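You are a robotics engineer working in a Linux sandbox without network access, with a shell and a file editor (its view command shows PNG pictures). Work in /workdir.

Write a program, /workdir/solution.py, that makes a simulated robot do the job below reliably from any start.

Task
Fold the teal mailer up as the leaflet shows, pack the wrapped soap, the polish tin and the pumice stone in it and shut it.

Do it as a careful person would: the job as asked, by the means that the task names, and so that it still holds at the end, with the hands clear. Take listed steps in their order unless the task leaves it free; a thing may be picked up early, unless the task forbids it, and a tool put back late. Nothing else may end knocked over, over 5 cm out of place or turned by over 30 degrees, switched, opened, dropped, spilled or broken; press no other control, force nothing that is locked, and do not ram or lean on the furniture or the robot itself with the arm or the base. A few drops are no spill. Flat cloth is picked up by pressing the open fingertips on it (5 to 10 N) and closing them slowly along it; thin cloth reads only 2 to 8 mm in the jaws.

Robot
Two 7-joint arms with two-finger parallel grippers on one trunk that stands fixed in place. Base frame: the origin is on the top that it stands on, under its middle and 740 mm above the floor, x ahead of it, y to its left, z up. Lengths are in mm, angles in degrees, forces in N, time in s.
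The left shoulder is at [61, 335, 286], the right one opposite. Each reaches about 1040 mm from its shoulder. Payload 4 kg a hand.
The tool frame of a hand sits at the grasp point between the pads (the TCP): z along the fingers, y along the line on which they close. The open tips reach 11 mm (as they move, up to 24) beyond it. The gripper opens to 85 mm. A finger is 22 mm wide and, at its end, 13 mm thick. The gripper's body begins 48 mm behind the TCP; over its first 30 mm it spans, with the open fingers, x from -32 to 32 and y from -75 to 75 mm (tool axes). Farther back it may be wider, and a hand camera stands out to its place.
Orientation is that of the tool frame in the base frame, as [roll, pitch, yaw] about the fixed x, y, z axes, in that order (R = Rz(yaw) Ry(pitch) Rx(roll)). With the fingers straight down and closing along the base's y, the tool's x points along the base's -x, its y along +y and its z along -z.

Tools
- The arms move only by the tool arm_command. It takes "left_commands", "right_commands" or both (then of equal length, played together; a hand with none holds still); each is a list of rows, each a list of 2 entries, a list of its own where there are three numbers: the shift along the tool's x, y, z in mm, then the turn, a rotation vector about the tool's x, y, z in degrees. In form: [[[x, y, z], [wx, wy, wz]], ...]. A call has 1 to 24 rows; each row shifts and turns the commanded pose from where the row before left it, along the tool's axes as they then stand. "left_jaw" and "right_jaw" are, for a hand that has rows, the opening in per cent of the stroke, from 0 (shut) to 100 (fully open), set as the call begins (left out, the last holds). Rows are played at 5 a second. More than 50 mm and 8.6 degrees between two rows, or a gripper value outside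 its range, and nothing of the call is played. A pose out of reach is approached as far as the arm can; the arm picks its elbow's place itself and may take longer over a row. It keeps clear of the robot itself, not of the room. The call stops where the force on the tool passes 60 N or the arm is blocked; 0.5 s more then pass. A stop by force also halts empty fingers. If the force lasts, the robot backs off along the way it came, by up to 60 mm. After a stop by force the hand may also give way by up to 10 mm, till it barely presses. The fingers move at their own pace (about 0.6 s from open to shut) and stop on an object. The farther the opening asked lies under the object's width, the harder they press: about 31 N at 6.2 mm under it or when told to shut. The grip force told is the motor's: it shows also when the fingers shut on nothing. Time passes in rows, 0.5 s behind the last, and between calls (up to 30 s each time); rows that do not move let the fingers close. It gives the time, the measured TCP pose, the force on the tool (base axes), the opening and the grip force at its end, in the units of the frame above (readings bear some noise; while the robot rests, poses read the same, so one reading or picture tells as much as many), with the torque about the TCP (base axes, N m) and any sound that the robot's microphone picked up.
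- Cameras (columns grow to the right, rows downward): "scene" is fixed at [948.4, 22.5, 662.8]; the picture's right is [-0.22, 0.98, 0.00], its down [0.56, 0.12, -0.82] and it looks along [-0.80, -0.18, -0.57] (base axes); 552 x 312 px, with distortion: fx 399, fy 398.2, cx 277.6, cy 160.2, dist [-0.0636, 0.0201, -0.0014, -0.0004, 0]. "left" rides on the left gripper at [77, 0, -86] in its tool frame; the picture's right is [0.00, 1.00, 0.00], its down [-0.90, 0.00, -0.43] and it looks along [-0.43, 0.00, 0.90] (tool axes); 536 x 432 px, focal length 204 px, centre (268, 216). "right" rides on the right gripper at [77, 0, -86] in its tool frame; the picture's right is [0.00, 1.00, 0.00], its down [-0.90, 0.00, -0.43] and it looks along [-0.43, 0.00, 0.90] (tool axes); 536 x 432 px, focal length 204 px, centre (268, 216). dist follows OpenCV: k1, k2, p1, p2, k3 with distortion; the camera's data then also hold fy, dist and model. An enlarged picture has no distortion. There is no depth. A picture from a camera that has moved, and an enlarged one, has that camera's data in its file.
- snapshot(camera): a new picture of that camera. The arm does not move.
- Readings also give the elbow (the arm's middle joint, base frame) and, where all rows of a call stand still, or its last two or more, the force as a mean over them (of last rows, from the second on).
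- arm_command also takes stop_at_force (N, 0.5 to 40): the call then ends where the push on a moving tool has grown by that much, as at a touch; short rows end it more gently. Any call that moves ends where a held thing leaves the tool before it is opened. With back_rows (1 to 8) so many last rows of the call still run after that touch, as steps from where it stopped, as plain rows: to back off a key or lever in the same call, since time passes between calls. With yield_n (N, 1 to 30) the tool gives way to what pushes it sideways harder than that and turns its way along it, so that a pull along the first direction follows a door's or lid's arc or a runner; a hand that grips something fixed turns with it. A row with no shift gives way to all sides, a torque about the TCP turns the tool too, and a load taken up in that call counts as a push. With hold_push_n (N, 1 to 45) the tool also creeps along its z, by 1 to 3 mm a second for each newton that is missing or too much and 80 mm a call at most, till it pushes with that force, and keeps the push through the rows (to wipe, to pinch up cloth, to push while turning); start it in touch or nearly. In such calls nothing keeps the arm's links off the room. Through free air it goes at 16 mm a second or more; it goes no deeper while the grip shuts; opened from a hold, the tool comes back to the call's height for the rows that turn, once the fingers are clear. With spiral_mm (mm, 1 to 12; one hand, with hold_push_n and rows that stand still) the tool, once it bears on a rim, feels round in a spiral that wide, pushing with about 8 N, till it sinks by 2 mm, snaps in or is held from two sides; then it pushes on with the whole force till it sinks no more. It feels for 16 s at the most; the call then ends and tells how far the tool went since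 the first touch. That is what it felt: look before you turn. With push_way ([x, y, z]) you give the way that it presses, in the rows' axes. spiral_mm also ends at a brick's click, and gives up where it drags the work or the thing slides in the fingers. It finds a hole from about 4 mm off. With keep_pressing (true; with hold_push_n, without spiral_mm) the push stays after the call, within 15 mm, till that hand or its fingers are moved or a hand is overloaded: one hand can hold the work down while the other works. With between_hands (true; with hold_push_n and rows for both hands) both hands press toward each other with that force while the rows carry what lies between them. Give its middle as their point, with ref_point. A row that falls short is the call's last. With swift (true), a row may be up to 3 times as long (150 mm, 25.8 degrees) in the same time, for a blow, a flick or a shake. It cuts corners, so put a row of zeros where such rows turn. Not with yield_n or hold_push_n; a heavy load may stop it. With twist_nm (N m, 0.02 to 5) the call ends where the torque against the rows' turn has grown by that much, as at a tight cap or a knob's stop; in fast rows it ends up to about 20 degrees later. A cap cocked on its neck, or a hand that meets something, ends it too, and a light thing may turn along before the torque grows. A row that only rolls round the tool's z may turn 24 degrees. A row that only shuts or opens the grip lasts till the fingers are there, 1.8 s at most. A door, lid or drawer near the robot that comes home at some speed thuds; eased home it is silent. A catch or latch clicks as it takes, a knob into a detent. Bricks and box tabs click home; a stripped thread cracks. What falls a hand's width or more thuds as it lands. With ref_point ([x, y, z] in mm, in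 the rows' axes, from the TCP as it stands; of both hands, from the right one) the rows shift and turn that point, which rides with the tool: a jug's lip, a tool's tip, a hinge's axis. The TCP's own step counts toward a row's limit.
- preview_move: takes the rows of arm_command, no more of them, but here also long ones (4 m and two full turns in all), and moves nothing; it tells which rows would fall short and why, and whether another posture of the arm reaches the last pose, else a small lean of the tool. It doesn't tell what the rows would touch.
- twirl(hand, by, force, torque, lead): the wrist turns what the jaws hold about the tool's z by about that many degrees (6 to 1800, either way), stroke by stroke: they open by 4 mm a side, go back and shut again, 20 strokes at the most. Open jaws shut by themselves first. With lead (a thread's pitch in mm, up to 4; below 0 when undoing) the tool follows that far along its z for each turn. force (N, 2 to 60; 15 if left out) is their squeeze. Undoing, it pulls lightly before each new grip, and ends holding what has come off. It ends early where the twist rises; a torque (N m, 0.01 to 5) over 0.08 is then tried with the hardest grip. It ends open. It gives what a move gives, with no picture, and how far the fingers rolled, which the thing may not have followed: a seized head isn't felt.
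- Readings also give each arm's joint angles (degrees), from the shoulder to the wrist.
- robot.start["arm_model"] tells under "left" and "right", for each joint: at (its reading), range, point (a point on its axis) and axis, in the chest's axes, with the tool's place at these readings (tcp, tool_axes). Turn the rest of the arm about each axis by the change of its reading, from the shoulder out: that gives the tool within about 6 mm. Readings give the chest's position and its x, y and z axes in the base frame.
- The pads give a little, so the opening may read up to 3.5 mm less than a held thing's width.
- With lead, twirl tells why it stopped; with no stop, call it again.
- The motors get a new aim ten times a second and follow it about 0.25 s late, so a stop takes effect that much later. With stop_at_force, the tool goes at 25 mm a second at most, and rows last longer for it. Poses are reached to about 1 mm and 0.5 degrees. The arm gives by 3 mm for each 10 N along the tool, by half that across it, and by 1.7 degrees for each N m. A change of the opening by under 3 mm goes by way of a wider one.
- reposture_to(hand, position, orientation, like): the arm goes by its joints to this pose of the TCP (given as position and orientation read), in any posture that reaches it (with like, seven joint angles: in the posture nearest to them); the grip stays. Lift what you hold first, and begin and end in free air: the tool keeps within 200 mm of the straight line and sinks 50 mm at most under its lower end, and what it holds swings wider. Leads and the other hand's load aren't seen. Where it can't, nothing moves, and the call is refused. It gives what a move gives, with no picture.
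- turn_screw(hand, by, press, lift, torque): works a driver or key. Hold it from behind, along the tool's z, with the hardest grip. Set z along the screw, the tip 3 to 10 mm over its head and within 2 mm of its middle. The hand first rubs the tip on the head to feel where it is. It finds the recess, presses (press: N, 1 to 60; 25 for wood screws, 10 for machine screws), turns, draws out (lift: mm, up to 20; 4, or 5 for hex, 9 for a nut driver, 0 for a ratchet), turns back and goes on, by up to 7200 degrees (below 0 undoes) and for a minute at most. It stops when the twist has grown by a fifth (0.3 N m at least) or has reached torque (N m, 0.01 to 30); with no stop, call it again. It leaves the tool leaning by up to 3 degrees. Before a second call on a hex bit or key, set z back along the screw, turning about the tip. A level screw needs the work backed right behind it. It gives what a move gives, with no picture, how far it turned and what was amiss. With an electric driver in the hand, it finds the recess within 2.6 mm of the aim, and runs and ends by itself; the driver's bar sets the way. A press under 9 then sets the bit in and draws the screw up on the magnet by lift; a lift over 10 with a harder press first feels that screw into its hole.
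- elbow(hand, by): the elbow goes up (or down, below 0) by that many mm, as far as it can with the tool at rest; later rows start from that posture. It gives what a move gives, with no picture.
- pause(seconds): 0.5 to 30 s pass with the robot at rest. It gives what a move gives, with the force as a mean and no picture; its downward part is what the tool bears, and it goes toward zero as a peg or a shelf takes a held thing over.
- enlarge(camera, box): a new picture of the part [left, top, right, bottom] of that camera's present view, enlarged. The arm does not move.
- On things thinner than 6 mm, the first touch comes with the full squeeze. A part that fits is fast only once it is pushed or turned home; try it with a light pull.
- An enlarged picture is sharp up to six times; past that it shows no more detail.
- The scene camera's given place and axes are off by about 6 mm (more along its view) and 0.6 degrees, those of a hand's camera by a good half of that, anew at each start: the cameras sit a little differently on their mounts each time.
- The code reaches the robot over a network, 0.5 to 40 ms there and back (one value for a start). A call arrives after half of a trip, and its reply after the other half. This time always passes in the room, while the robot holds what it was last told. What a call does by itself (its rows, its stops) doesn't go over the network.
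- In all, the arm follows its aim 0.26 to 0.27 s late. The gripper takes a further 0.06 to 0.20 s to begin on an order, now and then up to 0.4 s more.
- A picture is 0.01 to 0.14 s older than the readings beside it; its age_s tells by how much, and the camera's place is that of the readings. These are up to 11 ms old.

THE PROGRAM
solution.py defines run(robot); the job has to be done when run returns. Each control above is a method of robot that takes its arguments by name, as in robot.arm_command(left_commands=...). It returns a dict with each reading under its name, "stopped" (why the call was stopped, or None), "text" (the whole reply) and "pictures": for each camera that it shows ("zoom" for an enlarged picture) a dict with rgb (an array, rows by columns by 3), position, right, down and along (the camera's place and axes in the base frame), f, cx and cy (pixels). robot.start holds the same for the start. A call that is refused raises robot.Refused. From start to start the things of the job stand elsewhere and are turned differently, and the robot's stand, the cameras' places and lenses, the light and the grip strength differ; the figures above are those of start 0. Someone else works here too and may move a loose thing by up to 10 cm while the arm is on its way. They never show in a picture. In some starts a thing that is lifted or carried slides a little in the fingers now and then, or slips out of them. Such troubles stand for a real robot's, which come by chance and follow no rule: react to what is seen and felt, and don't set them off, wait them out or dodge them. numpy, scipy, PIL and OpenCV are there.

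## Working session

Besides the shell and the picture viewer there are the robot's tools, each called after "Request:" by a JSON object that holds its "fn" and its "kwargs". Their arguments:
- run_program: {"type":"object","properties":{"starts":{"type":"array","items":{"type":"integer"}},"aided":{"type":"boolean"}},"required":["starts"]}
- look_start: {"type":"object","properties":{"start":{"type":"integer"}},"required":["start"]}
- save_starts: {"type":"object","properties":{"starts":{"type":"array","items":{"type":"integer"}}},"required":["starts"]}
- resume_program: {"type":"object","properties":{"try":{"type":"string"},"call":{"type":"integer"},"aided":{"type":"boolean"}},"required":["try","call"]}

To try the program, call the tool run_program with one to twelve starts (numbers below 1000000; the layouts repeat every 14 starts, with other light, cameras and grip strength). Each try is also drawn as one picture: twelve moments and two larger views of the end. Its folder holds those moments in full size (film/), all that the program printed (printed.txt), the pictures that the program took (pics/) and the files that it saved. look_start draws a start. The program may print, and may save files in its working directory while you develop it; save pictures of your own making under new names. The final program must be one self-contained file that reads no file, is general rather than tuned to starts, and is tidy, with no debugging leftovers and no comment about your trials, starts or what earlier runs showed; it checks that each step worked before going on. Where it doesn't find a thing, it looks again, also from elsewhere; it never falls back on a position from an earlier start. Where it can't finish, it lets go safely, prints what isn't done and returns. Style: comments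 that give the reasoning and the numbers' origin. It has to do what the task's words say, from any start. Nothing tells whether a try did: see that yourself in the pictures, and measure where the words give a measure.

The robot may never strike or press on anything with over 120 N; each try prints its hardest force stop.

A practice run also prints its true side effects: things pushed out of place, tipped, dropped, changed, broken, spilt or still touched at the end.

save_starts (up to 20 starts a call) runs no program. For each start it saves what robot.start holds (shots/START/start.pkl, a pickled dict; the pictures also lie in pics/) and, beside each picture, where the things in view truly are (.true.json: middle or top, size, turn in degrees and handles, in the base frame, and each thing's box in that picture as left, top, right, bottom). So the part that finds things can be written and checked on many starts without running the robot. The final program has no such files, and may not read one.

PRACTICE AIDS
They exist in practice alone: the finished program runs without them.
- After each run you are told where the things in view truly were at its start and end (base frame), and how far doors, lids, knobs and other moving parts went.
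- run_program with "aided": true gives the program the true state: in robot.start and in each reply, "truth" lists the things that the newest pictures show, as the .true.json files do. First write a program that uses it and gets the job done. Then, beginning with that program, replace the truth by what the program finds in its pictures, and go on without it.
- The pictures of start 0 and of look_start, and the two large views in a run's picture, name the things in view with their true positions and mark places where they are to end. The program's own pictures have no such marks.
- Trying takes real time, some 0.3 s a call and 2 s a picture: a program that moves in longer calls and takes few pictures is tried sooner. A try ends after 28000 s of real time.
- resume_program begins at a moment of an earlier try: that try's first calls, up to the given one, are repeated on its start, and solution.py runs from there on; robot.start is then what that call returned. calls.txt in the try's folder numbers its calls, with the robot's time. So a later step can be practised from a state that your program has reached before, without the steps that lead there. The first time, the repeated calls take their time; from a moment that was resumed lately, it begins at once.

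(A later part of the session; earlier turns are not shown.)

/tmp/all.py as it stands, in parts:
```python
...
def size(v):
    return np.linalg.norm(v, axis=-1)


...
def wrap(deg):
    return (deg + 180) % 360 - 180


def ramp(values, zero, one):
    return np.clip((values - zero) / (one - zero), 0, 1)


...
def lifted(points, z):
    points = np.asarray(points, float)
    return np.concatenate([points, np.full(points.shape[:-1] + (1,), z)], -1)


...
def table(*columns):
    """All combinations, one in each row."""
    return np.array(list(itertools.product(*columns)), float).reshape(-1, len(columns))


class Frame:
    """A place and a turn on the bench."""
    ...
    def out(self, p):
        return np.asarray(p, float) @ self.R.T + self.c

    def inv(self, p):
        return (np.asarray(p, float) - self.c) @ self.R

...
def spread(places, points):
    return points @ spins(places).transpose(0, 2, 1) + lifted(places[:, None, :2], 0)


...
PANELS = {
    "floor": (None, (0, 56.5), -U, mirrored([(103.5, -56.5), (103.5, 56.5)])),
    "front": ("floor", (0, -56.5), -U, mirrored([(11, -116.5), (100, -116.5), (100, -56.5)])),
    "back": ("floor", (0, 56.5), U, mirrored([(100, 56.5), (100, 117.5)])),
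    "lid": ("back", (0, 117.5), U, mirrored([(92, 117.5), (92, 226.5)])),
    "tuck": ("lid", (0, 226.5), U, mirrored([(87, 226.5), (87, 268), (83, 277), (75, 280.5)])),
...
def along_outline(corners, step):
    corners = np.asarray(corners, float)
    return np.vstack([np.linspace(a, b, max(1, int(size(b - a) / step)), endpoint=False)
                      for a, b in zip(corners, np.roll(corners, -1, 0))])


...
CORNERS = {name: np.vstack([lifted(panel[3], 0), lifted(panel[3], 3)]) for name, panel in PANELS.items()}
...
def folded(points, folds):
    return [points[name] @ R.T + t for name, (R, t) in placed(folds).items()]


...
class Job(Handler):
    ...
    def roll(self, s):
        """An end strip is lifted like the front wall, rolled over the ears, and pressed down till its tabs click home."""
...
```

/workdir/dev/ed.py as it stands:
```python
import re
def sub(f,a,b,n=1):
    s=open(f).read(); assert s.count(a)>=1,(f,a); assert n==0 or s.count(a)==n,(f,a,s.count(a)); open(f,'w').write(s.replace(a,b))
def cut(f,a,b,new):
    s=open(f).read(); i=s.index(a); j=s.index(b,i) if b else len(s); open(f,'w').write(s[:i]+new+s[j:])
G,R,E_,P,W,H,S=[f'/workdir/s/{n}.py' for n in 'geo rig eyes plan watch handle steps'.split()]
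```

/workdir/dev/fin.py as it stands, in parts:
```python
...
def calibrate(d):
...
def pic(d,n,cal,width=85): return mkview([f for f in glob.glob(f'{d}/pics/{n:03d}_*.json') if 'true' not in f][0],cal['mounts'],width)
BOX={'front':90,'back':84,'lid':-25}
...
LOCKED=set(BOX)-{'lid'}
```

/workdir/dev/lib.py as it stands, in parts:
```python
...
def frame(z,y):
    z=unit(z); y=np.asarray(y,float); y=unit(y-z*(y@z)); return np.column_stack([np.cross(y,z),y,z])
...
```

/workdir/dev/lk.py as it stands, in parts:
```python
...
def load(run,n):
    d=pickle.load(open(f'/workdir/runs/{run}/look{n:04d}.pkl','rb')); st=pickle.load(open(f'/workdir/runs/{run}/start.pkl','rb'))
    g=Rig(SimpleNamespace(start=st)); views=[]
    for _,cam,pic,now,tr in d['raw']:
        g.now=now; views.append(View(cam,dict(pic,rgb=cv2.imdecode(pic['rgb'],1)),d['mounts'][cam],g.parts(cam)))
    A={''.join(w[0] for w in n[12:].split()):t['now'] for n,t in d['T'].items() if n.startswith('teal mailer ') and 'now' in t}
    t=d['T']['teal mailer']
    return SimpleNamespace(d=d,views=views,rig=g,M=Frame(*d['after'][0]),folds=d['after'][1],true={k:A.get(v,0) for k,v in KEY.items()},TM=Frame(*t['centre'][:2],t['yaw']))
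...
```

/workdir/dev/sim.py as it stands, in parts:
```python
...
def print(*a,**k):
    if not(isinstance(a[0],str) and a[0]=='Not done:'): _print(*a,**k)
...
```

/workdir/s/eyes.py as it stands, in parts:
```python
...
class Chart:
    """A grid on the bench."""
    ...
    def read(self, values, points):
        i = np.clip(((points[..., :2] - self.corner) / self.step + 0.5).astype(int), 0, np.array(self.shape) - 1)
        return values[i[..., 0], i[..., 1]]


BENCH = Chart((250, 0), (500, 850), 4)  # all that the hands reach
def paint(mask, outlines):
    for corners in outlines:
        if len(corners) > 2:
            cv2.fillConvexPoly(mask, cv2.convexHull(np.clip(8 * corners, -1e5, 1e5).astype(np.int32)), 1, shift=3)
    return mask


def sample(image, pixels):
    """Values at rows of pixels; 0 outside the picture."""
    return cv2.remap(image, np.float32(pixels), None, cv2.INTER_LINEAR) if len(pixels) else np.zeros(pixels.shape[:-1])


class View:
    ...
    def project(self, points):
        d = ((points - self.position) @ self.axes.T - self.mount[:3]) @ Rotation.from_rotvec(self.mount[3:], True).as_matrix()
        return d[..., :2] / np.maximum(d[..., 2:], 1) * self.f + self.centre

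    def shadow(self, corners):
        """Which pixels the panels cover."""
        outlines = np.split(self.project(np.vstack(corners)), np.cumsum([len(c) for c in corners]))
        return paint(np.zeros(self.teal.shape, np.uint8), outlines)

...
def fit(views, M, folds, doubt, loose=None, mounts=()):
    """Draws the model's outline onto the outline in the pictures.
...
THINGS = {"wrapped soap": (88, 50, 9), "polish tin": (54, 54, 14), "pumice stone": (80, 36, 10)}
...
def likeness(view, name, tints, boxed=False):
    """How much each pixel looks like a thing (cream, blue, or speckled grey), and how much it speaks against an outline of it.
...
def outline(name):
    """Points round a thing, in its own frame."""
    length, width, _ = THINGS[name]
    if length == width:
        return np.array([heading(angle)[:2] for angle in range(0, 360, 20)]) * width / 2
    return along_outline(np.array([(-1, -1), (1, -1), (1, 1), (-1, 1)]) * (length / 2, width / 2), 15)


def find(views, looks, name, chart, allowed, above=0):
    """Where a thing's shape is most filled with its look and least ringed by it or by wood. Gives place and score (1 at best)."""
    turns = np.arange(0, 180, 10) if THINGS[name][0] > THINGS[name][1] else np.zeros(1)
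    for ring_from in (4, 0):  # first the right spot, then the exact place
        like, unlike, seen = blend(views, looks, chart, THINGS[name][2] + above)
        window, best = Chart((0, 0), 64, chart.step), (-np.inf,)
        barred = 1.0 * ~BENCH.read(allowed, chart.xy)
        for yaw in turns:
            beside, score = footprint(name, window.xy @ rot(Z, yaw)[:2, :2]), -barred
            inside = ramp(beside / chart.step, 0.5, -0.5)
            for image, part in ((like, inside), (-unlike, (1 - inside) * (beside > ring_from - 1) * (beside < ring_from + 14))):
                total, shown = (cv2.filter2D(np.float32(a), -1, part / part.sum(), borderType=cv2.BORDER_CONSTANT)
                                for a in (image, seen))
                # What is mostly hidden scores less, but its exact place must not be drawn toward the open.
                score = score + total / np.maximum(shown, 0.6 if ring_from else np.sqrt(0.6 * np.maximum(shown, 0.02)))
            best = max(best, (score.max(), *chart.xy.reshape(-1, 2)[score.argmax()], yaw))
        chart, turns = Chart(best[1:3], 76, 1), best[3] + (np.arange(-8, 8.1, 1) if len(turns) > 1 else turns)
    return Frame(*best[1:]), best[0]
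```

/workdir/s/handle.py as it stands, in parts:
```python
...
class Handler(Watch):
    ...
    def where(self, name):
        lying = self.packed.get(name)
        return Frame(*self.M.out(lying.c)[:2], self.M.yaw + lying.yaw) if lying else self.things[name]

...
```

View /tmp/m.png

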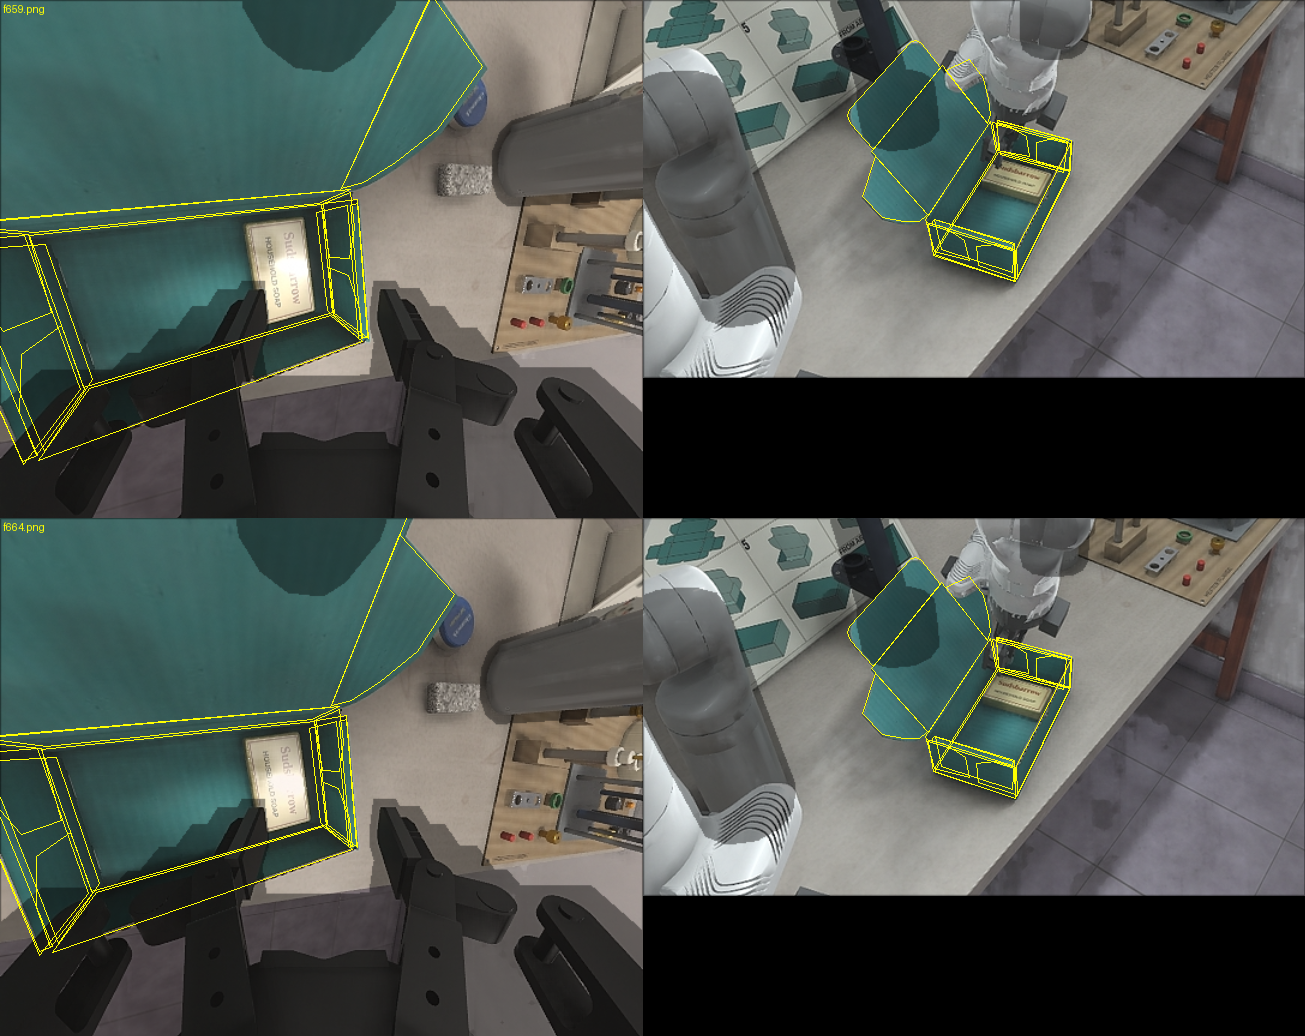

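```bash
cd /workdir && grep -n "def spread\|def table\|def lifted\|def along_outline\|def spins\|class Frame" -A7 s/geo.py | head -90; grep -l "   lies" runs/0[789]*/log.txt | wc -l; grep -B3 -A1 "   lies" runs/090_start86/log.txt | cut -c1-200 | head -20
```

```text
80:def lifted(points, z):
81-    points = np.asarray(points, float)
82-    return np.concatenate([points, np.full(points.shape[:-1] + (1,), z)], -1)
83-
84-
85-def thinned(points, step):
86-    return points[np.unique((points / step).round(), axis=0, return_index=True)[1]]
87-
--
89:def table(*columns):
90-    """All combinations, one in each row."""
91-    return np.array(list(itertools.product(*columns)), float).reshape(-1, len(columns))
92-
93-
94:class Frame:
95-    """A place and a turn on the bench."""
96-
97-    def __init__(self, x, y, yaw):
98-        self.c, self.yaw, self.R, self.row = np.array([x, y, 0.0]), yaw, rot(Z, yaw), np.array([[x, y, yaw]], float)
99-
100-    def out(self, p):
101-        return np.asarray(p, float) @ self.R.T + self.c
--
123:def spins(places):
124-    """Many frames at once are `places`: rows of x, y and yaw."""
125-    c, s = cs(places[:, 2]), sn(places[:, 2])
126-    return np.stack([c, -s, 0 * c, s, c, 0 * c, 0 * c, 0 * c, 0 * c + 1], 1).reshape(-1, 3, 3)
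127-
128-
129:def spread(places, points):
130-    return points @ spins(places).transpose(0, 2, 1) + lifted(places[:, None, :2], 0)
131-
132-
133-# --------------------------------------------------------------- the mailer
134-def mirrored(half):
135-    return half + [(-u, v) for u, v in half[::-1]]
136-
--
163:def along_outline(corners, step):
164-    corners = np.asarray(corners, float)
165-    return np.vstack([np.linspace(a, b, max(1, int(size(b - a) / step)), endpoint=False)
166-                      for a, b in zip(corners, np.roll(corners, -1, 0))])
167-
168-
169-def depth_in(corners, points):
170-    polygon = np.asarray(corners, np.float32)
38
1151 1652s lay_in R[26,4,98] F[-1,-1,1] w58.5 dM=[0, -2],-0.1    
   look#1153 [222.  -96.9 135. ] dM=[0, -1],-0.0 share 0.00 l=-28/-29 0.2s
   see wrapped soap [198.7 -84.7  46. ] true [201.0, -82.0, 12.0] 45.0
   lies [ 25.1   7.9 -89. ]
   packed (' soap', [25.0, 6.0], [12.0], -90)
--
1170 1671s push_out L[23,8,124] F[1,0,-1] w58.4 dM=[0, 0],0.0    
   look#1172 [222.9 -96.1 135.1] dM=[0, 0],-0.1 share 0.00 l=-29/-29 0.2s
   see wrapped soap [182.1 -64.2  45. ] true [182.0, -62.0, 12.0] 45.0
   lies [ 51.4   6.1 -90.1]
   packed (' soap', [53.0, 5.0], [12.0], -90)
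--
1209 1712s lay_in R[-23,4,96] F[0,1,0] w61.9 dM=[0, -2],-0.1    
   look#1211 [222.2 -97.5 135.1] dM=[0, -2],-0.1 share 0.00 l=-28/-29 0.2s
   see polish tin [ 234.2 -118.3    0. ] true [236.0, -117.0, 12.0] 141.0
   lies [ -23.2    6.3 -135.1]
   packed (' soap', [53.0, 5.0], [12.0], -90) ('h tin', [-24.0, 6.0], [12.0], 6)
--
1220 1722s push_out R[-18,6,123] F[0,0,0] w58.2 dM=[1, -2],-0.2    
   look#1222 [222.3 -97.4 135.1] dM=[0, -1],-0.1 share 0.00 l=-28/-29 0.2s
```

```bash
cd /workdir && cp -r s backup/s_091b 2>/dev/null; cat >> s/eyes.py <<'EOF'


def find_inside(views, name, M, near, height, others):
    """Where in the mailer a thing's silhouette covers most of what is not teal; glare can wash out any colour but that.

    It lies within 30 mm of `near`, `height` over the floor, beside the `others`. All places are in the mailer's frame."""
    def silhouettes(view, name, places, height=0):
        """The sides that face the camera end at their lower edge, and the rest at their upper one."""
        rims = M.out(spread(places, lifted(along_outline(outline(name), 4), 3 + height)))
        return view.project(rims + 18 * Z * (np.cross(np.roll(rims, -1, 1) - rims, view.position - rims)[..., 2:] > 0))

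    def scores(places):
        """By Green's theorem, a sum over an area is that of the rows' running sums round its outline."""
        total = area = 0
        for view, running in zip(views, sums):
            pixels = silhouettes(view, name, places, height)
            rise = (np.roll(pixels, -1, 1) - np.roll(pixels, 1, 1))[..., 1]
            total = total + (sample(running, np.minimum(pixels - (0.5, 0), (running.shape[1] - 1, np.inf))) * rise).sum(1)
            area += (pixels[..., 0] * rise).sum(1).mean()
        return total / area

    sums, oblong = [], THINGS[name][0] > THINGS[name][1]
    for view in views:
        shows = view.shadow([M.out(table((-93, 93), (-52, 52), [62]))])  # the opening, without the walls' bare edges
        hidden = paint(0 * shows, [silhouettes(view, other, lying.row)[0] for other, lying in others.items()])
        sums.append(np.cumsum(-view.vote * view.open * (shows > hidden), 1, np.float32))
    best = np.array([near[0], near[1], 0])
    for far, step, turns in ((30, 3, range(0, 180, 6)), (3, 0.75, np.arange(-6, 6.1, 1.5))):
        places = best + table(*[np.arange(-far, far + 0.1, step)] * 2, turns if oblong else [0])
        places = places[(abs(spread(places, lifted(outline(name), 0))[..., :2]) < (98, 59)).all((1, 2))]  # within the walls
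        if not len(places):
            return None, 0
        best, score = places[scores(places).argmax()], scores(places).max()
    return Frame(*best), score
EOF
cat > dev/inbox.py <<'EOF'
import sys,re; A=sys.argv[1:]; __name__='x'; exec(open('/workdir/dev/lk.py').read())
import os
rows=[]
for f in sorted(glob.glob('/workdir/runs/0[789]*/log.txt')):
    run=f.split('/')[-2]; n=None; name=None
    for line in open(f):
        m=re.match(r'=== \d+ (pack|push) the (wrapped soap|polish tin|pumice stone)',line)
        if m: name=m[2]
        m=re.match(r'   look#(\d+)',line)
        if m: n=int(m[1])
        if line.startswith('   lies') and n and os.path.exists(f'/workdir/runs/{run}/look{n:04d}.pkl'):
            try: L=load(run,n)
            except Exception as e: continue
            T=L.d['T']; loc={k:Frame(*L.M.inv([*T[k]['centre'][:2],0])[:2],T[k]['yaw']-L.M.yaw) for k in THINGS if k in T}
            tl={k:Frame(*L.TM.inv([*T[k]['centre'][:2],0])[:2],T[k]['yaw']-L.TM.yaw) for k in loc}
            ins={k:v for k,v in tl.items() if (abs(v.c[:2])<(95,55)).all() and T[k]['centre'][2]<40}
            if name not in ins: print(run,n,name,'not inside',T[name]['centre']); continue
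            me=ins.pop(name); h=max(0,T[name]['centre'][2]-12); t=time.time()
            fr,sc=find_inside(L.views[:1],name,L.M,me.c+(7,-5,0),h,ins); t=time.time()-t
            fr2,sc2=find_inside(L.views,name,L.M,me.c+(7,-5,0),h,ins)
            old=np.array([float(x) for x in re.findall(r'-?\d+\.\d*',line)] or [np.nan]*3)
            def err(r): e=r-me.row[0]; e[2]=wrap(2*e[2])/2*(name!='polish tin'); return e
            rows.append((run,n,name,err(old.copy()),err(fr.row[0].copy()),sc,err(fr2.row[0].copy()),sc2,h,t))
for name in THINGS:
    R=[r for r in rows if r[2]==name]
    for i,l in((3,'old'),(4,'new'),(6,'both')):
        E=np.array([r[i] for r in R]); print(name,len(R),l,'mean',np.nanmean(E,0).round(1),'rms',np.sqrt(np.nanmean(E**2,0)).round(1),'max',np.nanmax(abs(E),0).round(1))
    print('  score',np.percentile([r[5] for r in R],[0,5,50]).round(2),np.percentile([r[7] for r in R],[0,5,50]).round(2),'t',max(r[9] for r in R))
for r in rows:
    if abs(r[4][:2]).max()>3.5 or abs(r[4][2])>4 or r[5]<0.4: print(r[:3],r[3].round(1),r[4].round(1),round(r[5],2),r[6].round(1),round(r[7],2),r[8])
EOF
time python3 dev/inbox.py
```

```text
wrapped soap 72 old mean [-0.3  0.9 -0.2] rms [0.7 3.5 1.1] max [1.6 8.4 2.7]
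wrapped soap 72 new mean [ 0.3 -3.4 -0.3] rms [0.8 5.2 1.6] max [ 3.2 12.5  6. ]
wrapped soap 72 both mean [ 0.2 -3.4  0.1] rms [0.8 5.1 1.9] max [ 1.8 12.5  6.5]
  score [0.9 0.9 1. ] [0.7 0.7 0.9] t 0.2453138828277588
polish tin 70 old mean [-0.1 -1.4  0. ] rms [0.6 3.1 0. ] max [ 1.5 11.5  0. ]
polish tin 70 new mean [-1.   0.3  0. ] rms [1.6 2.9 0. ] max [4.2 9.5 0. ]
polish tin 70 both mean [-0.5 -0.5  0. ] rms [1.2 3.1 0. ] max [ 4.2 11.   0. ]
  score [0.7 0.7 0.8] [0.5 0.6 0.7] t 0.014508724212646484
pumice stone 35 old mean [-0.5  0.   0.1] rms [0.8 2.8 0.6] max [1.8 6.6 1.4]
pumice stone 35 new mean [ 0.4 -3.  -0.4] rms [1.1 5.6 3. ] max [ 3.2 14.   8. ]
pumice stone 35 both mean [ 0.5 -2.6 -0.5] rms [1.1 5.1 2.9] max [ 3.2 14.   7.5]
  score [0.8 0.8 0.9] [0.6 0.7 0.8] t 0.3171565532684326
('070_start3', 525, 'wrapped soap') [-0.5 -0.9 -0.8] [ 1.8 -4.2 -2. ] 0.98 [ 1.  -4.2 -0.5] 0.9 0
('070_start32', 464, 'wrapped soap') [-0.2  6.8 -0.4] [-0.5 -4.2  0.5] 1.01 [-0.5 -4.2  0.5] 0.96 0
('070_start32', 481, 'wrapped soap') [-0.3 -3.5 -0.5] [ 0.2 -5.  -1.5] 0.97 [ 0.2 -5.  -1.5] 0.84 0
('070_start36', 632, 'wrapped soap') [ 0.4 -6.3 -1.3] [  0.2 -12.5  -1. ] 0.98 [ -0.5 -11.    0.5] 0.92 0
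('070_start36', 647, 'wrapped soap') [ 0.1 -4.5 -1.6] [ 1. -8. -1.] 0.98 [ 1.  -8.  -2.5] 0.74 0
('070_start36', 819, 'pumice stone') [-0.6  0.6 -0.4] [-0.5  4.   1.5] 0.87 [-0.5  4.   1.5] 0.79 0
('071_start21', 687, 'pumice stone') [0.2 0.6 0.2] [ 0.2 -4.2  1. ] 0.82 [ 0.2 -4.2  1. ] 0.62 0
('075_start14', 639, 'wrapped soap') [-0.   4.5  0.2] [-0.5 -5.8  4.5] 0.99 [-0.5 -5.8  4.5] 0.97 0
('076_start5', 473, 'wrapped soap') [ 0.7 -1.8 -1.1] [ 0.2 -9.5  1.5] 0.98 [ 0.2 -9.5  1.5] 0.82 0
('076_start5', 600, 'pumice stone') [ 0.1 -2.7  1. ] [  0.3 -11.    2.5] 1.09 [  0.3 -11.    2.5] 0.9 0
('076_start6', 765, 'wrapped soap') [-0.8  8.4  1. ] [ 0.2  4.8 -1. ] 0.97 [ 0.2  4.8 -1. ] 0.86 0
('076_start6', 782, 'wrapped soap') [-0.1 -3.3 -0.3] [ 1.  -5.8  0. ] 0.98 [ 0.3 -5.8  0. ] 0.85 0
('077_start1', 653, 'wrapped soap') [ 0.5 -5.   0.7] [  0.2 -12.5   1.5] 0.98 [  0.2 -12.5   1.5] 0.86 0
('077_start1', 669, 'wrapped soap') [-0.9 -1.9 -0.2] [ 0.2 -6.5 -1.5] 0.98 [ 0.2 -6.5 -1.5] 0.92 0
('077_start1', 753, 'pumice stone') [ 0.5 -4.7 -0.2] [ 1.8 -5.8 -2. ] 0.95 [ 1.8 -5.8 -2. ] 0.85 0
('077_start16', 1600, 'pumice stone') [-0.8 -1.1  0.6] [ 1.7 -1.2 -7.5] 0.98 [ 1.7 -1.2 -7.5] 0.75 0
('077_start9', 574, 'wrapped soap') [-0.6 -3.1  1.2] [ -0.5 -12.5   1.5] 1.0 [ -0.5 -12.5   1.5] 0.91 0
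('077_start9', 591, 'wrapped soap') [ 0.2 -1.8 -0.9] [ 1.  -6.5  0. ] 0.99 [ 1.  -6.5  0. ] 0.76 0
('077_start9', 627, 'polish tin') [ -0.1 -11.5   0. ] [ 0.2 -9.5  0. ] 0.87 [ 0.2 -9.5  0. ] 0.72 0
('077_start9', 638, 'polish tin') [ 0.  -9.8  0. ] [-1.2 -5.   0. ] 0.78 [  1. -11.   0.] 0.73 0
('077_start9', 671, 'pumice stone') [-0.5 -6.6 -0.8] [  0.2 -14.   -1.5] 1.04 [  0.2 -14.   -1.5] 0.9 0
('080_start53', 725, 'wrapped soap') [-0.3  3.   1.1] [-1.2 -2.8  6. ] 1.0 [-0.5 -4.2  1.5] 0.95 0
('080_start53', 830, 'pumice stone') [-0.4  2.6 -0.8] [ 0.2 -8.8  0. ] 0.89 [ 1.  1. -3.] 0.85 0
('080_start54', 476, 'wrapped soap') [-0.6 -3.3 -0.6] [-0.5 -5.8 -1.5] 0.98 [-0.5 -5.8 -1.5] 0.92 0
('080_start54', 492, 'wrapped soap') [-1.  -1.8 -1.4] [ 1.  -5.8 -3. ] 0.99 [-0.5 -5.8  0. ] 0.83 0
('080_start63', 634, 'wrapped soap') [-0.8 -3.3  2.2] [  0.3 -11.8  -1.5] 0.97 [-1.2 -8.8  6. ] 0.88 0
('081_start45', 595, 'wrapped soap') [ 0.5 -2.4 -0.6] [  0.2 -11.8  -2.5] 0.99 [  0.2 -11.8  -2.5] 0.79 0
('081_start45', 612, 'wrapped soap') [-0.3 -0.7 -0.3] [ 1.  -4.2  0. ] 0.97 [ 1.  -4.2  0. ] 0.74 0
('081_start45', 721, 'pumice stone') [ 0.  -2.8 -0.4] [ 0.2 -8.   1.5] 0.9 [ 0.2 -8.   1.5] 0.71 0
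('081_start46', 598, 'pumice stone') [-1.8 -3.4 -0.1] [ 2.5 -2.   8. ] 0.97 [ 3.2 -2.8  0.5] 0.88 0
('081_start49', 813, 'wrapped soap') [-0.5 -2.7  0.9] [ 1.  -8.  -1.5] 1.0 [ 1.  -8.  -1.5] 0.82 0
('082_start48', 741, 'wrapped soap') [ 0.2 -1.3 -1. ] [ 1.  -5.8 -1.5] 0.96 [ 1. -5.  0.] 0.82 0
('082_start48', 793, 'polish tin') [-0.4 -4.5  0. ] [-1.2 -4.2 -0. ] 0.88 [-1.2 -4.2 -0. ] 0.78 0
('082_start55', 1179, 'wrapped soap') [0.4 4.9 0.4] [ 0.2 -6.5  0.5] 1.0 [-1.2 -4.2  6.5] 0.97 0
('082_start55', 1197, 'wrapped soap') [-0.1 -2.5 -1.4] [ 1.  -6.5 -2. ] 1.01 [ 1.  -6.5 -2. ] 0.99 0
('087_start70', 854, 'wrapped soap') [-0.9  7.4  1.9] [-0.5 -5.   0. ] 0.99 [-0.5 -3.5  1.5] 0.92 0
('087_start70', 873, 'wrapped soap') [ 0.8 -0.2  0.8] [ 0.2 -4.2  0. ] 0.98 [ 0.2 -4.2  0. ] 0.87 0
('087_start70', 909, 'polish tin') [-0.4  1.2 -0. ] [-0.5  4.8 -0. ] 0.87 [ 0.2  5.5 -0. ] 0.83 0
('087_start70', 919, 'polish tin') [-0.2  1.6 -0. ] [-2.8  4.  -0. ] 0.75 [-0.5  2.5 -0. ] 0.7 0
('087_start70', 954, 'pumice stone') [-1.1  4.6  0.9] [ 3.2 -7.2 -6. ] 1.01 [ 2.5 -6.5 -4.5] 0.87 0
('087_start77', 783, 'wrapped soap') [ 0.4 -5.1 -0.6] [ 1.  -6.5 -3. ] 0.99 [ 1.  -6.5 -3. ] 0.71 0
('087_start77', 803, 'wrapped soap') [ 0.2 -4.1 -1.7] [ 0.2 -7.2 -1. ] 0.98 [ 0.2 -7.2 -1. ] 0.66 0
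('087_start77', 840, 'polish tin') [-0.1 -8.6 -0. ] [ 0.2 -5.8 -0. ] 0.89 [ 0.2 -5.8 -0. ] 0.65 0
('087_start77', 850, 'polish tin') [ 0.4 -7.3 -0. ] [-1.2 -5.  -0. ] 0.79 [ 1.  -8.8 -0. ] 0.61 0
('087_start79', 600, 'pumice stone') [0.1 1.1 0.3] [ 1. -5.  0.] 0.87 [ 1. -5.  0.] 0.81 0
('087_start81', 482, 'wrapped soap') [ 0.4 -2.9 -0.6] [ 0.2 -9.5  2. ] 0.97 [ 0.2 -9.5  2. ] 0.94 0
('087_start82', 514, 'wrapped soap') [-0.6 -2.9  0.6] [ 1.  -4.2 -0.5] 0.98 [ 1.8 -4.2 -0.5] 0.91 0
('088_start81', 630, 'polish tin') [ 0.4 -6.2  0. ] [ 1.  -7.2  0. ] 0.82 [ 1.  -7.2  0. ] 0.74 0
('088_start81', 676, 'pumice stone') [ 0.3 -3.1 -0.6] [ 0.2 -6.5  1. ] 0.98 [ 0.2 -5.8  2.5] 0.87 0
('089_start71', 822, 'polish tin') [-1.2 -0.6 -0. ] [-4.2  2.5 -0. ] 0.76 [-4.2  2.5 -0. ] 0.51 0
('089_start71', 863, 'pumice stone') [-1.2 -2.1 -0.4] [-1.2 -6.5  2. ] 0.91 [-1.2 -6.5  2. ] 0.79 0
('090_start86', 1153, 'wrapped soap') [-0.4  2.2  1. ] [ 0.2 -6.5  3. ] 0.97 [-0.5 -6.5  3. ] 0.91 0
('090_start86', 1211, 'polish tin') [0.8 0.6 0. ] [ 1.  4. -0.] 0.87 [ 0.2  4.  -0. ] 0.78 0
('090_start86', 1256, 'pumice stone') [-0.2  1.9 -0.1] [ 2.5  1.  -5.5] 0.99 [ 2.5  1.  -5.5] 0.84 0
('090_start87', 700, 'pumice stone') [-0.9  0.   0.4] [-0.5  7.   0.5] 0.96 [-0.5  7.   0.5] 0.76 0
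('090_start88', 490, 'wrapped soap') [ 0.1 -1.1 -0.6] [-0.5 -9.5 -1. ] 1.0 [-0.5 -8.   2. ] 0.97 0
('090_start88', 582, 'pumice stone') [ 0.2 -1.5 -0.9] [ 1.  -5.   0.5] 0.92 [ 1.  -2.  -2.5] 0.81 0
('090_start89', 478, 'wrapped soap') [-0.2  2.7  0.3] [-0.5 -5.8 -0.5] 1.0 [-0.5 -5.8 -0.5] 0.94 0
('090_start89', 579, 'pumice stone') [-0.3  0.2  0.2] [ -0.5 -11.    2.5] 0.9 [ 0.2 -8.   7. ] 0.8 0
('090_start92', 656, 'polish tin') [ 1.   0.6 -0. ] [-2.8  4.8  0. ] 0.74 [0.2 1.8 0. ] 0.61 0
('090_start92', 700, 'pumice stone') [-0.8  2.1 -0.2] [ 0.3 -7.2  2. ] 0.91 [ 0.3 -7.2  2. ] 0.83 0
('090_start94', 692, 'pumice stone') [-0.9  2.4  0.5] [-0.5 -7.2 -4.5] 0.92 [ 0.2 -7.2 -4.5] 0.84 0
real	0m56.122s
user	0m50.514s
sys	0m6.175s
```

```bash
cd /workdir && cat > /tmp/t2.py <<'EOF'
import sys,re; __name__='x'; exec(open('/workdir/dev/lk.py').read())
ims=[]
for run,n,name in(('077_start9',574,'wrapped soap'),('077_start9',627,'polish tin'),('090_start89',579,'pumice stone'),('087_start70',954,'pumice stone')):
    L=load(run,n); T=L.d['T']; v=L.views[0]; print(run,n,'dM',L.M.inv(L.TM.c).round(1),round(L.TM.yaw-L.M.yaw,1),'cam',L.M.inv(v.position).round(),L.true['front'],L.true['back'],T[name].get('size'))
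    im=np.uint8(v.rgb*(0.6+0.4*v.open[...,None])); im[...,0]=np.where(v.teal,im[...,0],np.minimum(255,im[...,0].astype(int)+70)); im=cv2.resize(im,None,fx=2,fy=2)
    f=Frame(*T[name]['centre'][:2],T[name]['yaw'])
    for z in(3,21): cv2.polylines(im,[np.int32(2*v.project(f.out(lifted(outline(name),z))))],True,(0,0,255),1)
    cv2.polylines(im,[np.int32(2*v.project(L.M.out([(-93,-52,62),(93,-52,62),(93,52,62),(-93,52,62)])))],True,(255,255,0),1)
    c=np.int32(2*v.project(f.c)); x=np.clip(c[0]-270,0,1072-540); y=np.clip(c[1]-200,0,864-400); ims.append(im[y:y+400,x:x+540])
cv2.imwrite('/tmp/m.png',np.vstack([np.hstack(ims[:2]),np.hstack(ims[2:])])[...,::-1])
EOF
python3 /tmp/t2.py
```

```text
077_start9 574 dM [ 0.1 -7.9  0. ] 0.2 cam [ 25. -70. 201.] 91.0 84.1 [88.0, 50.0, 18.0]
077_start9 627 dM [  0.9 -12.4   0. ] -0.7 cam [-23. -85. 202.] 91.0 84.1 [54.0, 54.0, 18.0]
090_start89 579 dM [ 0.6 -0.7  0. ] 0.2 cam [  1. -72. 200.] 89.5 83.7 [80.0, 36.0, 18.0]
087_start70 954 dM [ 1.2 -1.4  0. ] -0.1 cam [  3. -92. 179.] 90.1 83.8 [80.0, 36.0, 18.0]
```

View /tmp/m.png

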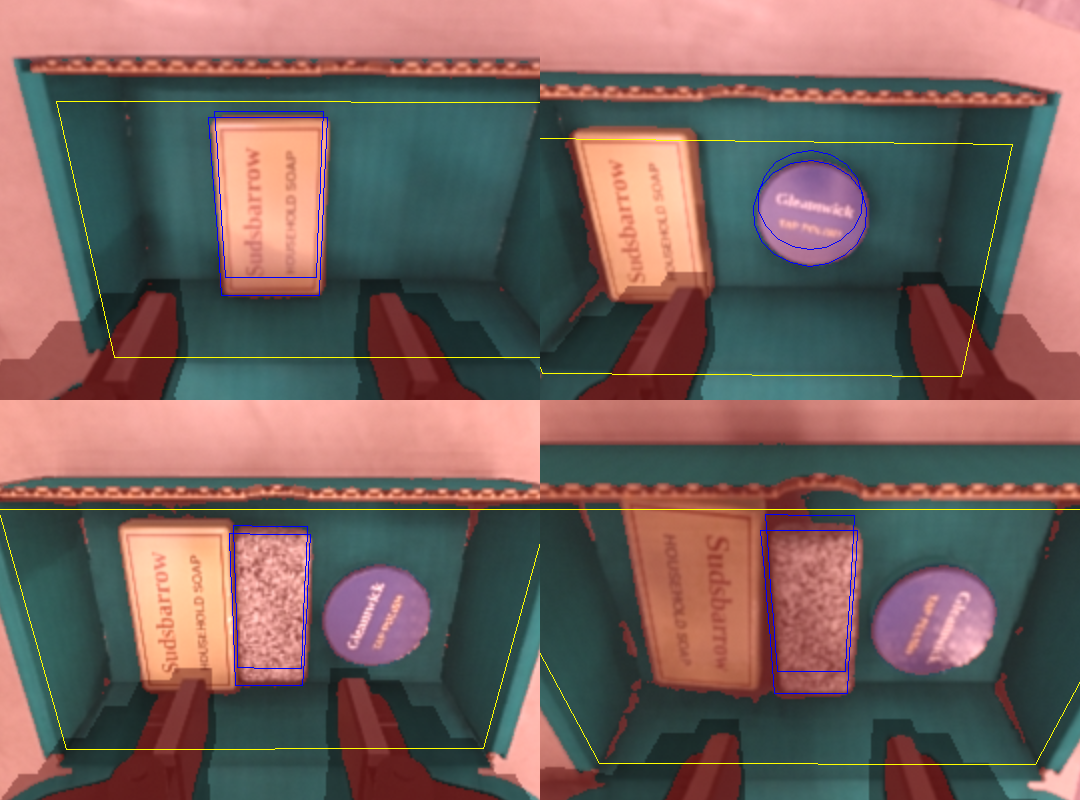

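```bash
cd /workdir && cp backup/s_091/eyes.py s/eyes.py && python3 - <<'EOF'
exec(open('dev/ed.py').read())
sub(E_,'''def find(views, looks, name, chart, allowed, above=0):
    """Where a thing's shape is most filled with its look and least ringed by it or by wood. Gives place and score (1 at best)."""
''','''def find(views, looks, name, chart, allowed, above=0, mailer=None):
    """Where a thing's shape is most filled with its look and least ringed by it or by wood. Gives place and score (1 at best)."""
''')
sub(E_,'''        window, best = Chart((0, 0), 64, chart.step), (-np.inf,)
''','''        if mailer:  # it can't reach through the walls
            like[(abs(mailer.inv(lifted(chart.xy, 0))[..., :2]) > (98, 59)).any(-1)] = -2
        window, best = Chart((0, 0), 64, chart.step), (-np.inf,)
''')
EOF
cat > dev/inbox.py <<'EOF'
import sys,re,copy,os; A=sys.argv[1:]; exec(open('/workdir/dev/fin.py').read())
cases=[]
if os.path.exists('/tmp/inbox.pkl'): cases=pickle.load(open('/tmp/inbox.pkl','rb'))
else:
  for f in sorted(glob.glob('/workdir/runs/0[789]*/log.txt')):
    run=f.split('/')[-2]; n=None; name=None
    for line in open(f):
        m=re.match(r'=== \d+ (pack|push) the (wrapped soap|polish tin|pumice stone)',line)
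        if m: name=m[2]
        m=re.match(r'   look#(\d+)',line)
        if m: n=int(m[1])
        if line.startswith('   lies') and n and os.path.exists(f'/workdir/runs/{run}/look{n:04d}.pkl'):
            L=load(run,n); T=L.d['T']; folds={**L.folds,'back':84}; M,folds,share=fit(L.views,L.TM,folds,4,{'lid':4})
            cases.append((run,n,name,M.row[0],folds,share))
  pickle.dump(cases,open('/tmp/inbox.pkl','wb'))
def variants(v,name,M,folds,tints,centre,h):
    panels=dict(zip(PANELS,folded(CORNERS,folds))); out={}; al=size(BENCH.xy-centre[:2])<30
    for key in A:
        w=copy.copy(v)
        if key=='old': w.open=v.open*(v.shadow([M.out(panels[k]) for k in LOCKED-{'back'}])==0)
        else: w.open=v.open*v.shadow([M.out(table((-93,93),(-52,52),[62]))])
        look=likeness(w,name,tints,'nobox' not in key)
        if 'bright' in key:
            look=likeness(w,name,tints); g=w.rgb.sum(2); ref=np.median(g[(w.open>0)&w.teal]); look=np.maximum(look,(0.7*~w.teal*ramp(g/ref,0.6,1.0))[...,None])
        fr,sc=find([w],[look],name,Chart(centre,94,4),al,h+3,None if key=='old' else M); out[key]=(M.inv(fr.c)[:2],fr.yaw-M.yaw,sc)
    return out
rows=[]
for run,n,name,M,folds,share in cases:
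    L=load(run,n); T=L.d['T']; M=Frame(*M); me=Frame(*L.TM.inv([*T[name]['centre'][:2],0])[:2],T[name]['yaw']-L.TM.yaw)
    o=variants(L.views[0],name,M,folds,L.d['tints'],M.out(me.c+(3,-5,0)),max(0,T[name]['centre'][2]-12))
    rows.append((run,n,name,{k:np.array([*(p-me.c[:2]),wrap(2*(y-me.yaw))/2*(name!='polish tin'),s]) for k,(p,y,s) in o.items()},share))
print('share',np.percentile([r[4] for r in rows],[0,5,20,50]).round(2))
for name in THINGS:
    for k in A:
        E=np.array([r[3][k] for r in rows if r[2]==name]); print(name,len(E),k,'mean',E[:,:3].mean(0).round(1),'rms',np.sqrt((E[:,:3]**2).mean(0)).round(1),'max',abs(E[:,:3]).max(0).round(1),'score',np.percentile(E[:,3],[0,5,50]).round(2))
d='runs/091_start110'; cal=calibrate(d); M=Frame(246.5,-50,104.5)
for n in(602,659,664):
    views=[pic(d,n,cal,58),pic(d,n+1,cal)]; M,folds,_=fit(views,M,{**BOX,'lid':-30},4,{'lid':4})
    print(n,{k:(p.round(1),round(y),round(s,2)) for k,(p,y,s) in variants(views[0],'wrapped soap',M,folds,cal['tints'],M.out(54*U),0).items()})
EOF
time python3 dev/inbox.py old open bright
```

```text
share [0.5 0.6 0.7 0.8]
wrapped soap 72 old mean [-0.   1.4 -0.3] rms [0.7 3.5 1.2] max [2.  8.4 3. ] score [0.5 0.6 0.7]
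wrapped soap 72 open mean [0.4 1.3 0.1] rms [1.2 3.1 1.2] max [3.3 8.4 3.1] score [0.4 0.6 0.7]
wrapped soap 72 bright mean [ 1.1  0.9 -0.5] rms [1.9 3.  1.2] max [4.8 6.4 3.6] score [0.5 0.7 0.8]
polish tin 70 old mean [-0.6 -0.6  0. ] rms [1.1 2.1 0. ] max [3.7 7.9 0. ] score [0.7 0.7 0.8]
polish tin 70 open mean [-0.6 -0.7  0. ] rms [1.1 2.1 0. ] max [3.7 7.9 0. ] score [0.7 0.7 0.8]
polish tin 70 bright mean [-0.6 -0.6  0. ] rms [1.1 2.1 0. ] max [3.7 6.5 0. ] score [0.7 0.7 0.9]
pumice stone 35 old mean [-0.7  0.8  0. ] rms [1.  2.4 0.6] max [2.2 4.7 1.4] score [0.6 0.6 0.7]
pumice stone 35 open mean [-0.6  0.9 -0. ] rms [1.  2.5 0.7] max [2.2 4.7 1.4] score [0.6 0.6 0.7]
pumice stone 35 bright mean [-0.6  0.6 -0.2] rms [0.9 2.5 0.7] max [2.3 4.6 1.4] score [0.7 0.7 0.8]
602 {'old': (array([49.5, 10.5]), -90, np.float64(0.64)), 'open': (array([49.5, 10.5]), -89, np.float64(0.63)), 'bright': (array([49.7,  7.3]), -90, np.float64(0.69))}
659 {'old': (array([69. , 26.1]), 2, np.float64(0.46)), 'open': (array([ 46.5, -29. ]), -6, np.float64(0.37)), 'bright': (array([53.5,  2.2]), -84, np.float64(0.51))}
664 {'old': (array([70.7, 24.6]), -7, np.float64(0.42)), 'open': (array([ 49.1, -30.8]), -5, np.float64(0.4)), 'bright': (array([55.7,  2.7]), -85, np.float64(0.51))}
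real	2m32.700s
user	2m25.705s
sys	0m1.017s
```

```bash
cd /workdir && cat > /tmp/t3.py <<'EOF'
exec(open('/workdir/dev/fin.py').read())
d='runs/091_start110'; cal=calibrate(d); M=Frame(246.5,-50,104.5); rows=[]
for n in(602,659):
    views=[pic(d,n,cal,58),pic(d,n+1,cal)]; M,folds,_=fit(views,M,{**BOX,'lid':-30},4,{'lid':4}); v=views[0]
    op=v.open*v.shadow([M.out(table((-93,93),(-52,52),[62]))]); l=likeness(v,'wrapped soap',cal['tints'])[...,0]
    a=np.uint8(v.rgb*(0.5+0.5*op[...,None])); b=np.uint8(np.dstack([l*255,~v.teal*160,op*120]))
    f=Frame(*M.out((53,5,0))[:2],M.yaw+90)
    for im in(a,b):
        for z in(3,21): cv2.polylines(im,[np.int32(v.project(f.out(lifted(outline('wrapped soap'),z))))],True,(0,0,255),1)
    rows.append(np.hstack([a,b])[60:360])
    print([v.rgb[int(p[1]),int(p[0])] for p in v.project(M.out([(85,0,3),(85,-45,3),(20,-30,3),(0,0,3),(-85,0,3)]))])
cv2.imwrite('/tmp/m.png',np.vstack(rows)[...,::-1])
EOF
python3 /tmp/t3.py
```

```text
[array([48., 66., 63.], dtype=float32), array([51., 72., 71.], dtype=float32), array([ 78., 119., 116.], dtype=float32), array([ 94., 162., 160.], dtype=float32), array([ 67., 109., 106.], dtype=float32)]
[array([60., 66., 62.], dtype=float32), array([48., 65., 63.], dtype=float32), array([75., 79., 77.], dtype=float32), array([ 75., 134., 131.], dtype=float32), array([52., 80., 78.], dtype=float32)]
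```

View /tmp/m.png

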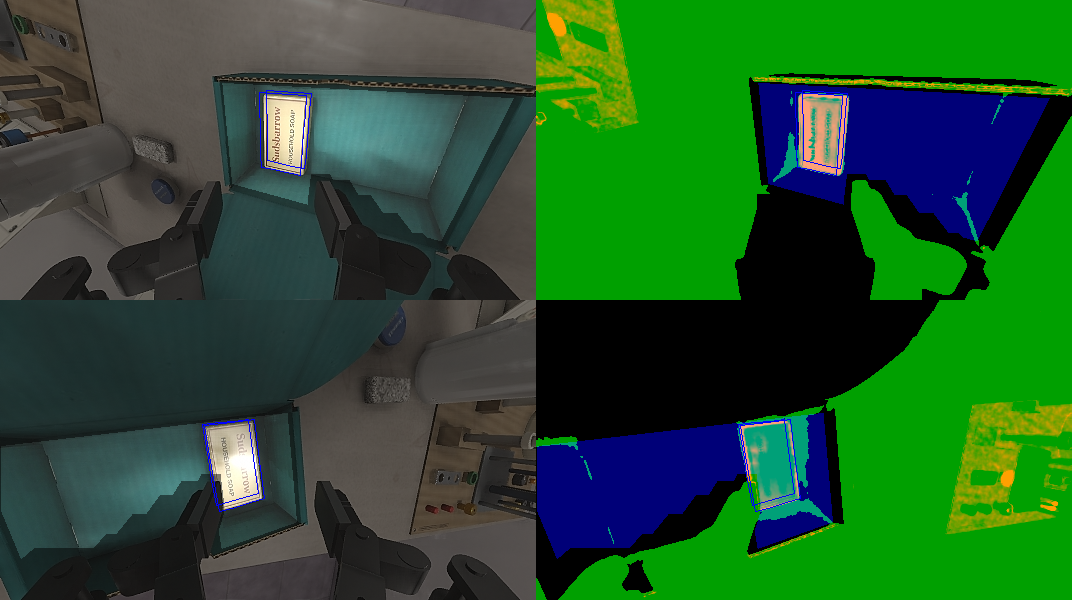

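```bash
cd /workdir && python3 - <<'EOF'
s=open('dev/inbox.py').read()
s=s.replace("""(0.7*~w.teal*ramp(g/ref,0.6,1.0))[...,None])""","""(~w.teal*{'bright':0.7*ramp(g/ref,0.6,1.0),'bright2':ramp(g/ref,0.5,1.0),'bright3':0.25+0.6*ramp(g/ref,0.7,1.2)}[key])[...,None])""")
s=s.replace("for run,n,name,M,folds,share in cases:","for run,n,name,M,folds,share in cases[::2]:")
open('dev/inbox.py','w').write(s)
EOF
time python3 dev/inbox.py bright2 bright3; tail -5 runs/091_start105/printed.txt; ls runs/091_start105/film runs/091_start105/pics | grep png | tail -70 | tr '\n' ' '
```

```text
share [0.5 0.6 0.7 0.8]
wrapped soap 36 bright2 mean [ 0.7  0.8 -0.7] rms [1.7 2.9 1.5] max [4.2 6.5 4.6] score [0.7 0.8 0.8]
wrapped soap 36 bright3 mean [ 0.6  0.5 -0.3] rms [1.4 2.9 1.3] max [4.  6.4 3.6] score [0.6 0.7 0.8]
polish tin 35 bright2 mean [-0.7 -0.6  0. ] rms [1.2 2.  0. ] max [3.7 6.5 0. ] score [0.9 0.9 1. ]
polish tin 35 bright3 mean [-0.7 -0.6  0. ] rms [1.2 2.  0. ] max [3.7 6.5 0. ] score [0.8 0.8 0.9]
pumice stone 18 bright2 mean [-1.   1.1 -0.1] rms [1.2 2.9 0.7] max [2.1 5.5 1.4] score [0.6 0.6 0.7]
pumice stone 18 bright3 mean [-0.8  0.9 -0.2] rms [1.1 2.7 0.8] max [2.1 4.6 1.4] score [0.7 0.7 0.8]
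602 {'bright2': (array([49.9,  8.3]), -90, np.float64(0.79)), 'bright3': (array([49.7,  7.3]), -90, np.float64(0.72))}
659 {'bright2': (array([53.5,  2.2]), -85, np.float64(0.65)), 'bright3': (array([53.5,  2.2]), -85, np.float64(0.58))}
664 {'bright2': (array([57.9,  3.1]), -82, np.float64(0.66)), 'bright3': (array([55.7,  2.7]), -85, np.float64(0.58))}
Could not pack the wrapped soap: the wrapped soap can't be taken
Could not pack the wrapped soap: the wrapped soap can't be taken
Could not pack the wrapped soap: the wrapped soap can't be taken
Could not pack the wrapped soap: the wrapped soap can't be taken
Not done: pack the wrapped soap, push the wrapped soap aside, pack the polish tin, push the polish tin aside, pack the pumice stone, fold the first wing, fold the second wing, fold the tuck flap, shut the lid
485_left.png 486_zoom.png 496_right.png 497_zoom.png 517_right.png 518_zoom.png 546_right.png 547_zoom.png 557_left.png 558_zoom.png 565_left.png 566_zoom.png 572_left.png 573_zoom.png 582_right.png 583_zoom.png 588_right.png 589_zoom.png 594_right.png 595_zoom.png 600_right.png 601_zoom.png 605_right.png 606_zoom.png 623_right.png 624_zoom.png 644_right.png 645_zoom.png 661_left.png 666_left.png 671_left.png 682_right.png 688_right.png 694_right.png 695_scene.png 706_left.png 711_left.png 717_left.png 725_right.png 730_right.png 736_right.png 737_scene.png 747_left.png 751_left.png 756_left.png 764_right.png 768_right.png 773_right.png 774_scene.png 786_left.png 790_left.png 795_left.png 805_right.png 809_right.png 814_right.png 815_scene.png 830_left.png 835_left.png 839_left.png 849_right.png 853_right.png 858_right.png 859_scene.png 873_left.png 878_left.png 883_left.png 892_right.png 896_right.png 901_right.png 902_scene.png 
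real	0m49.298s
user	0m44.087s
sys	0m0.349s
```

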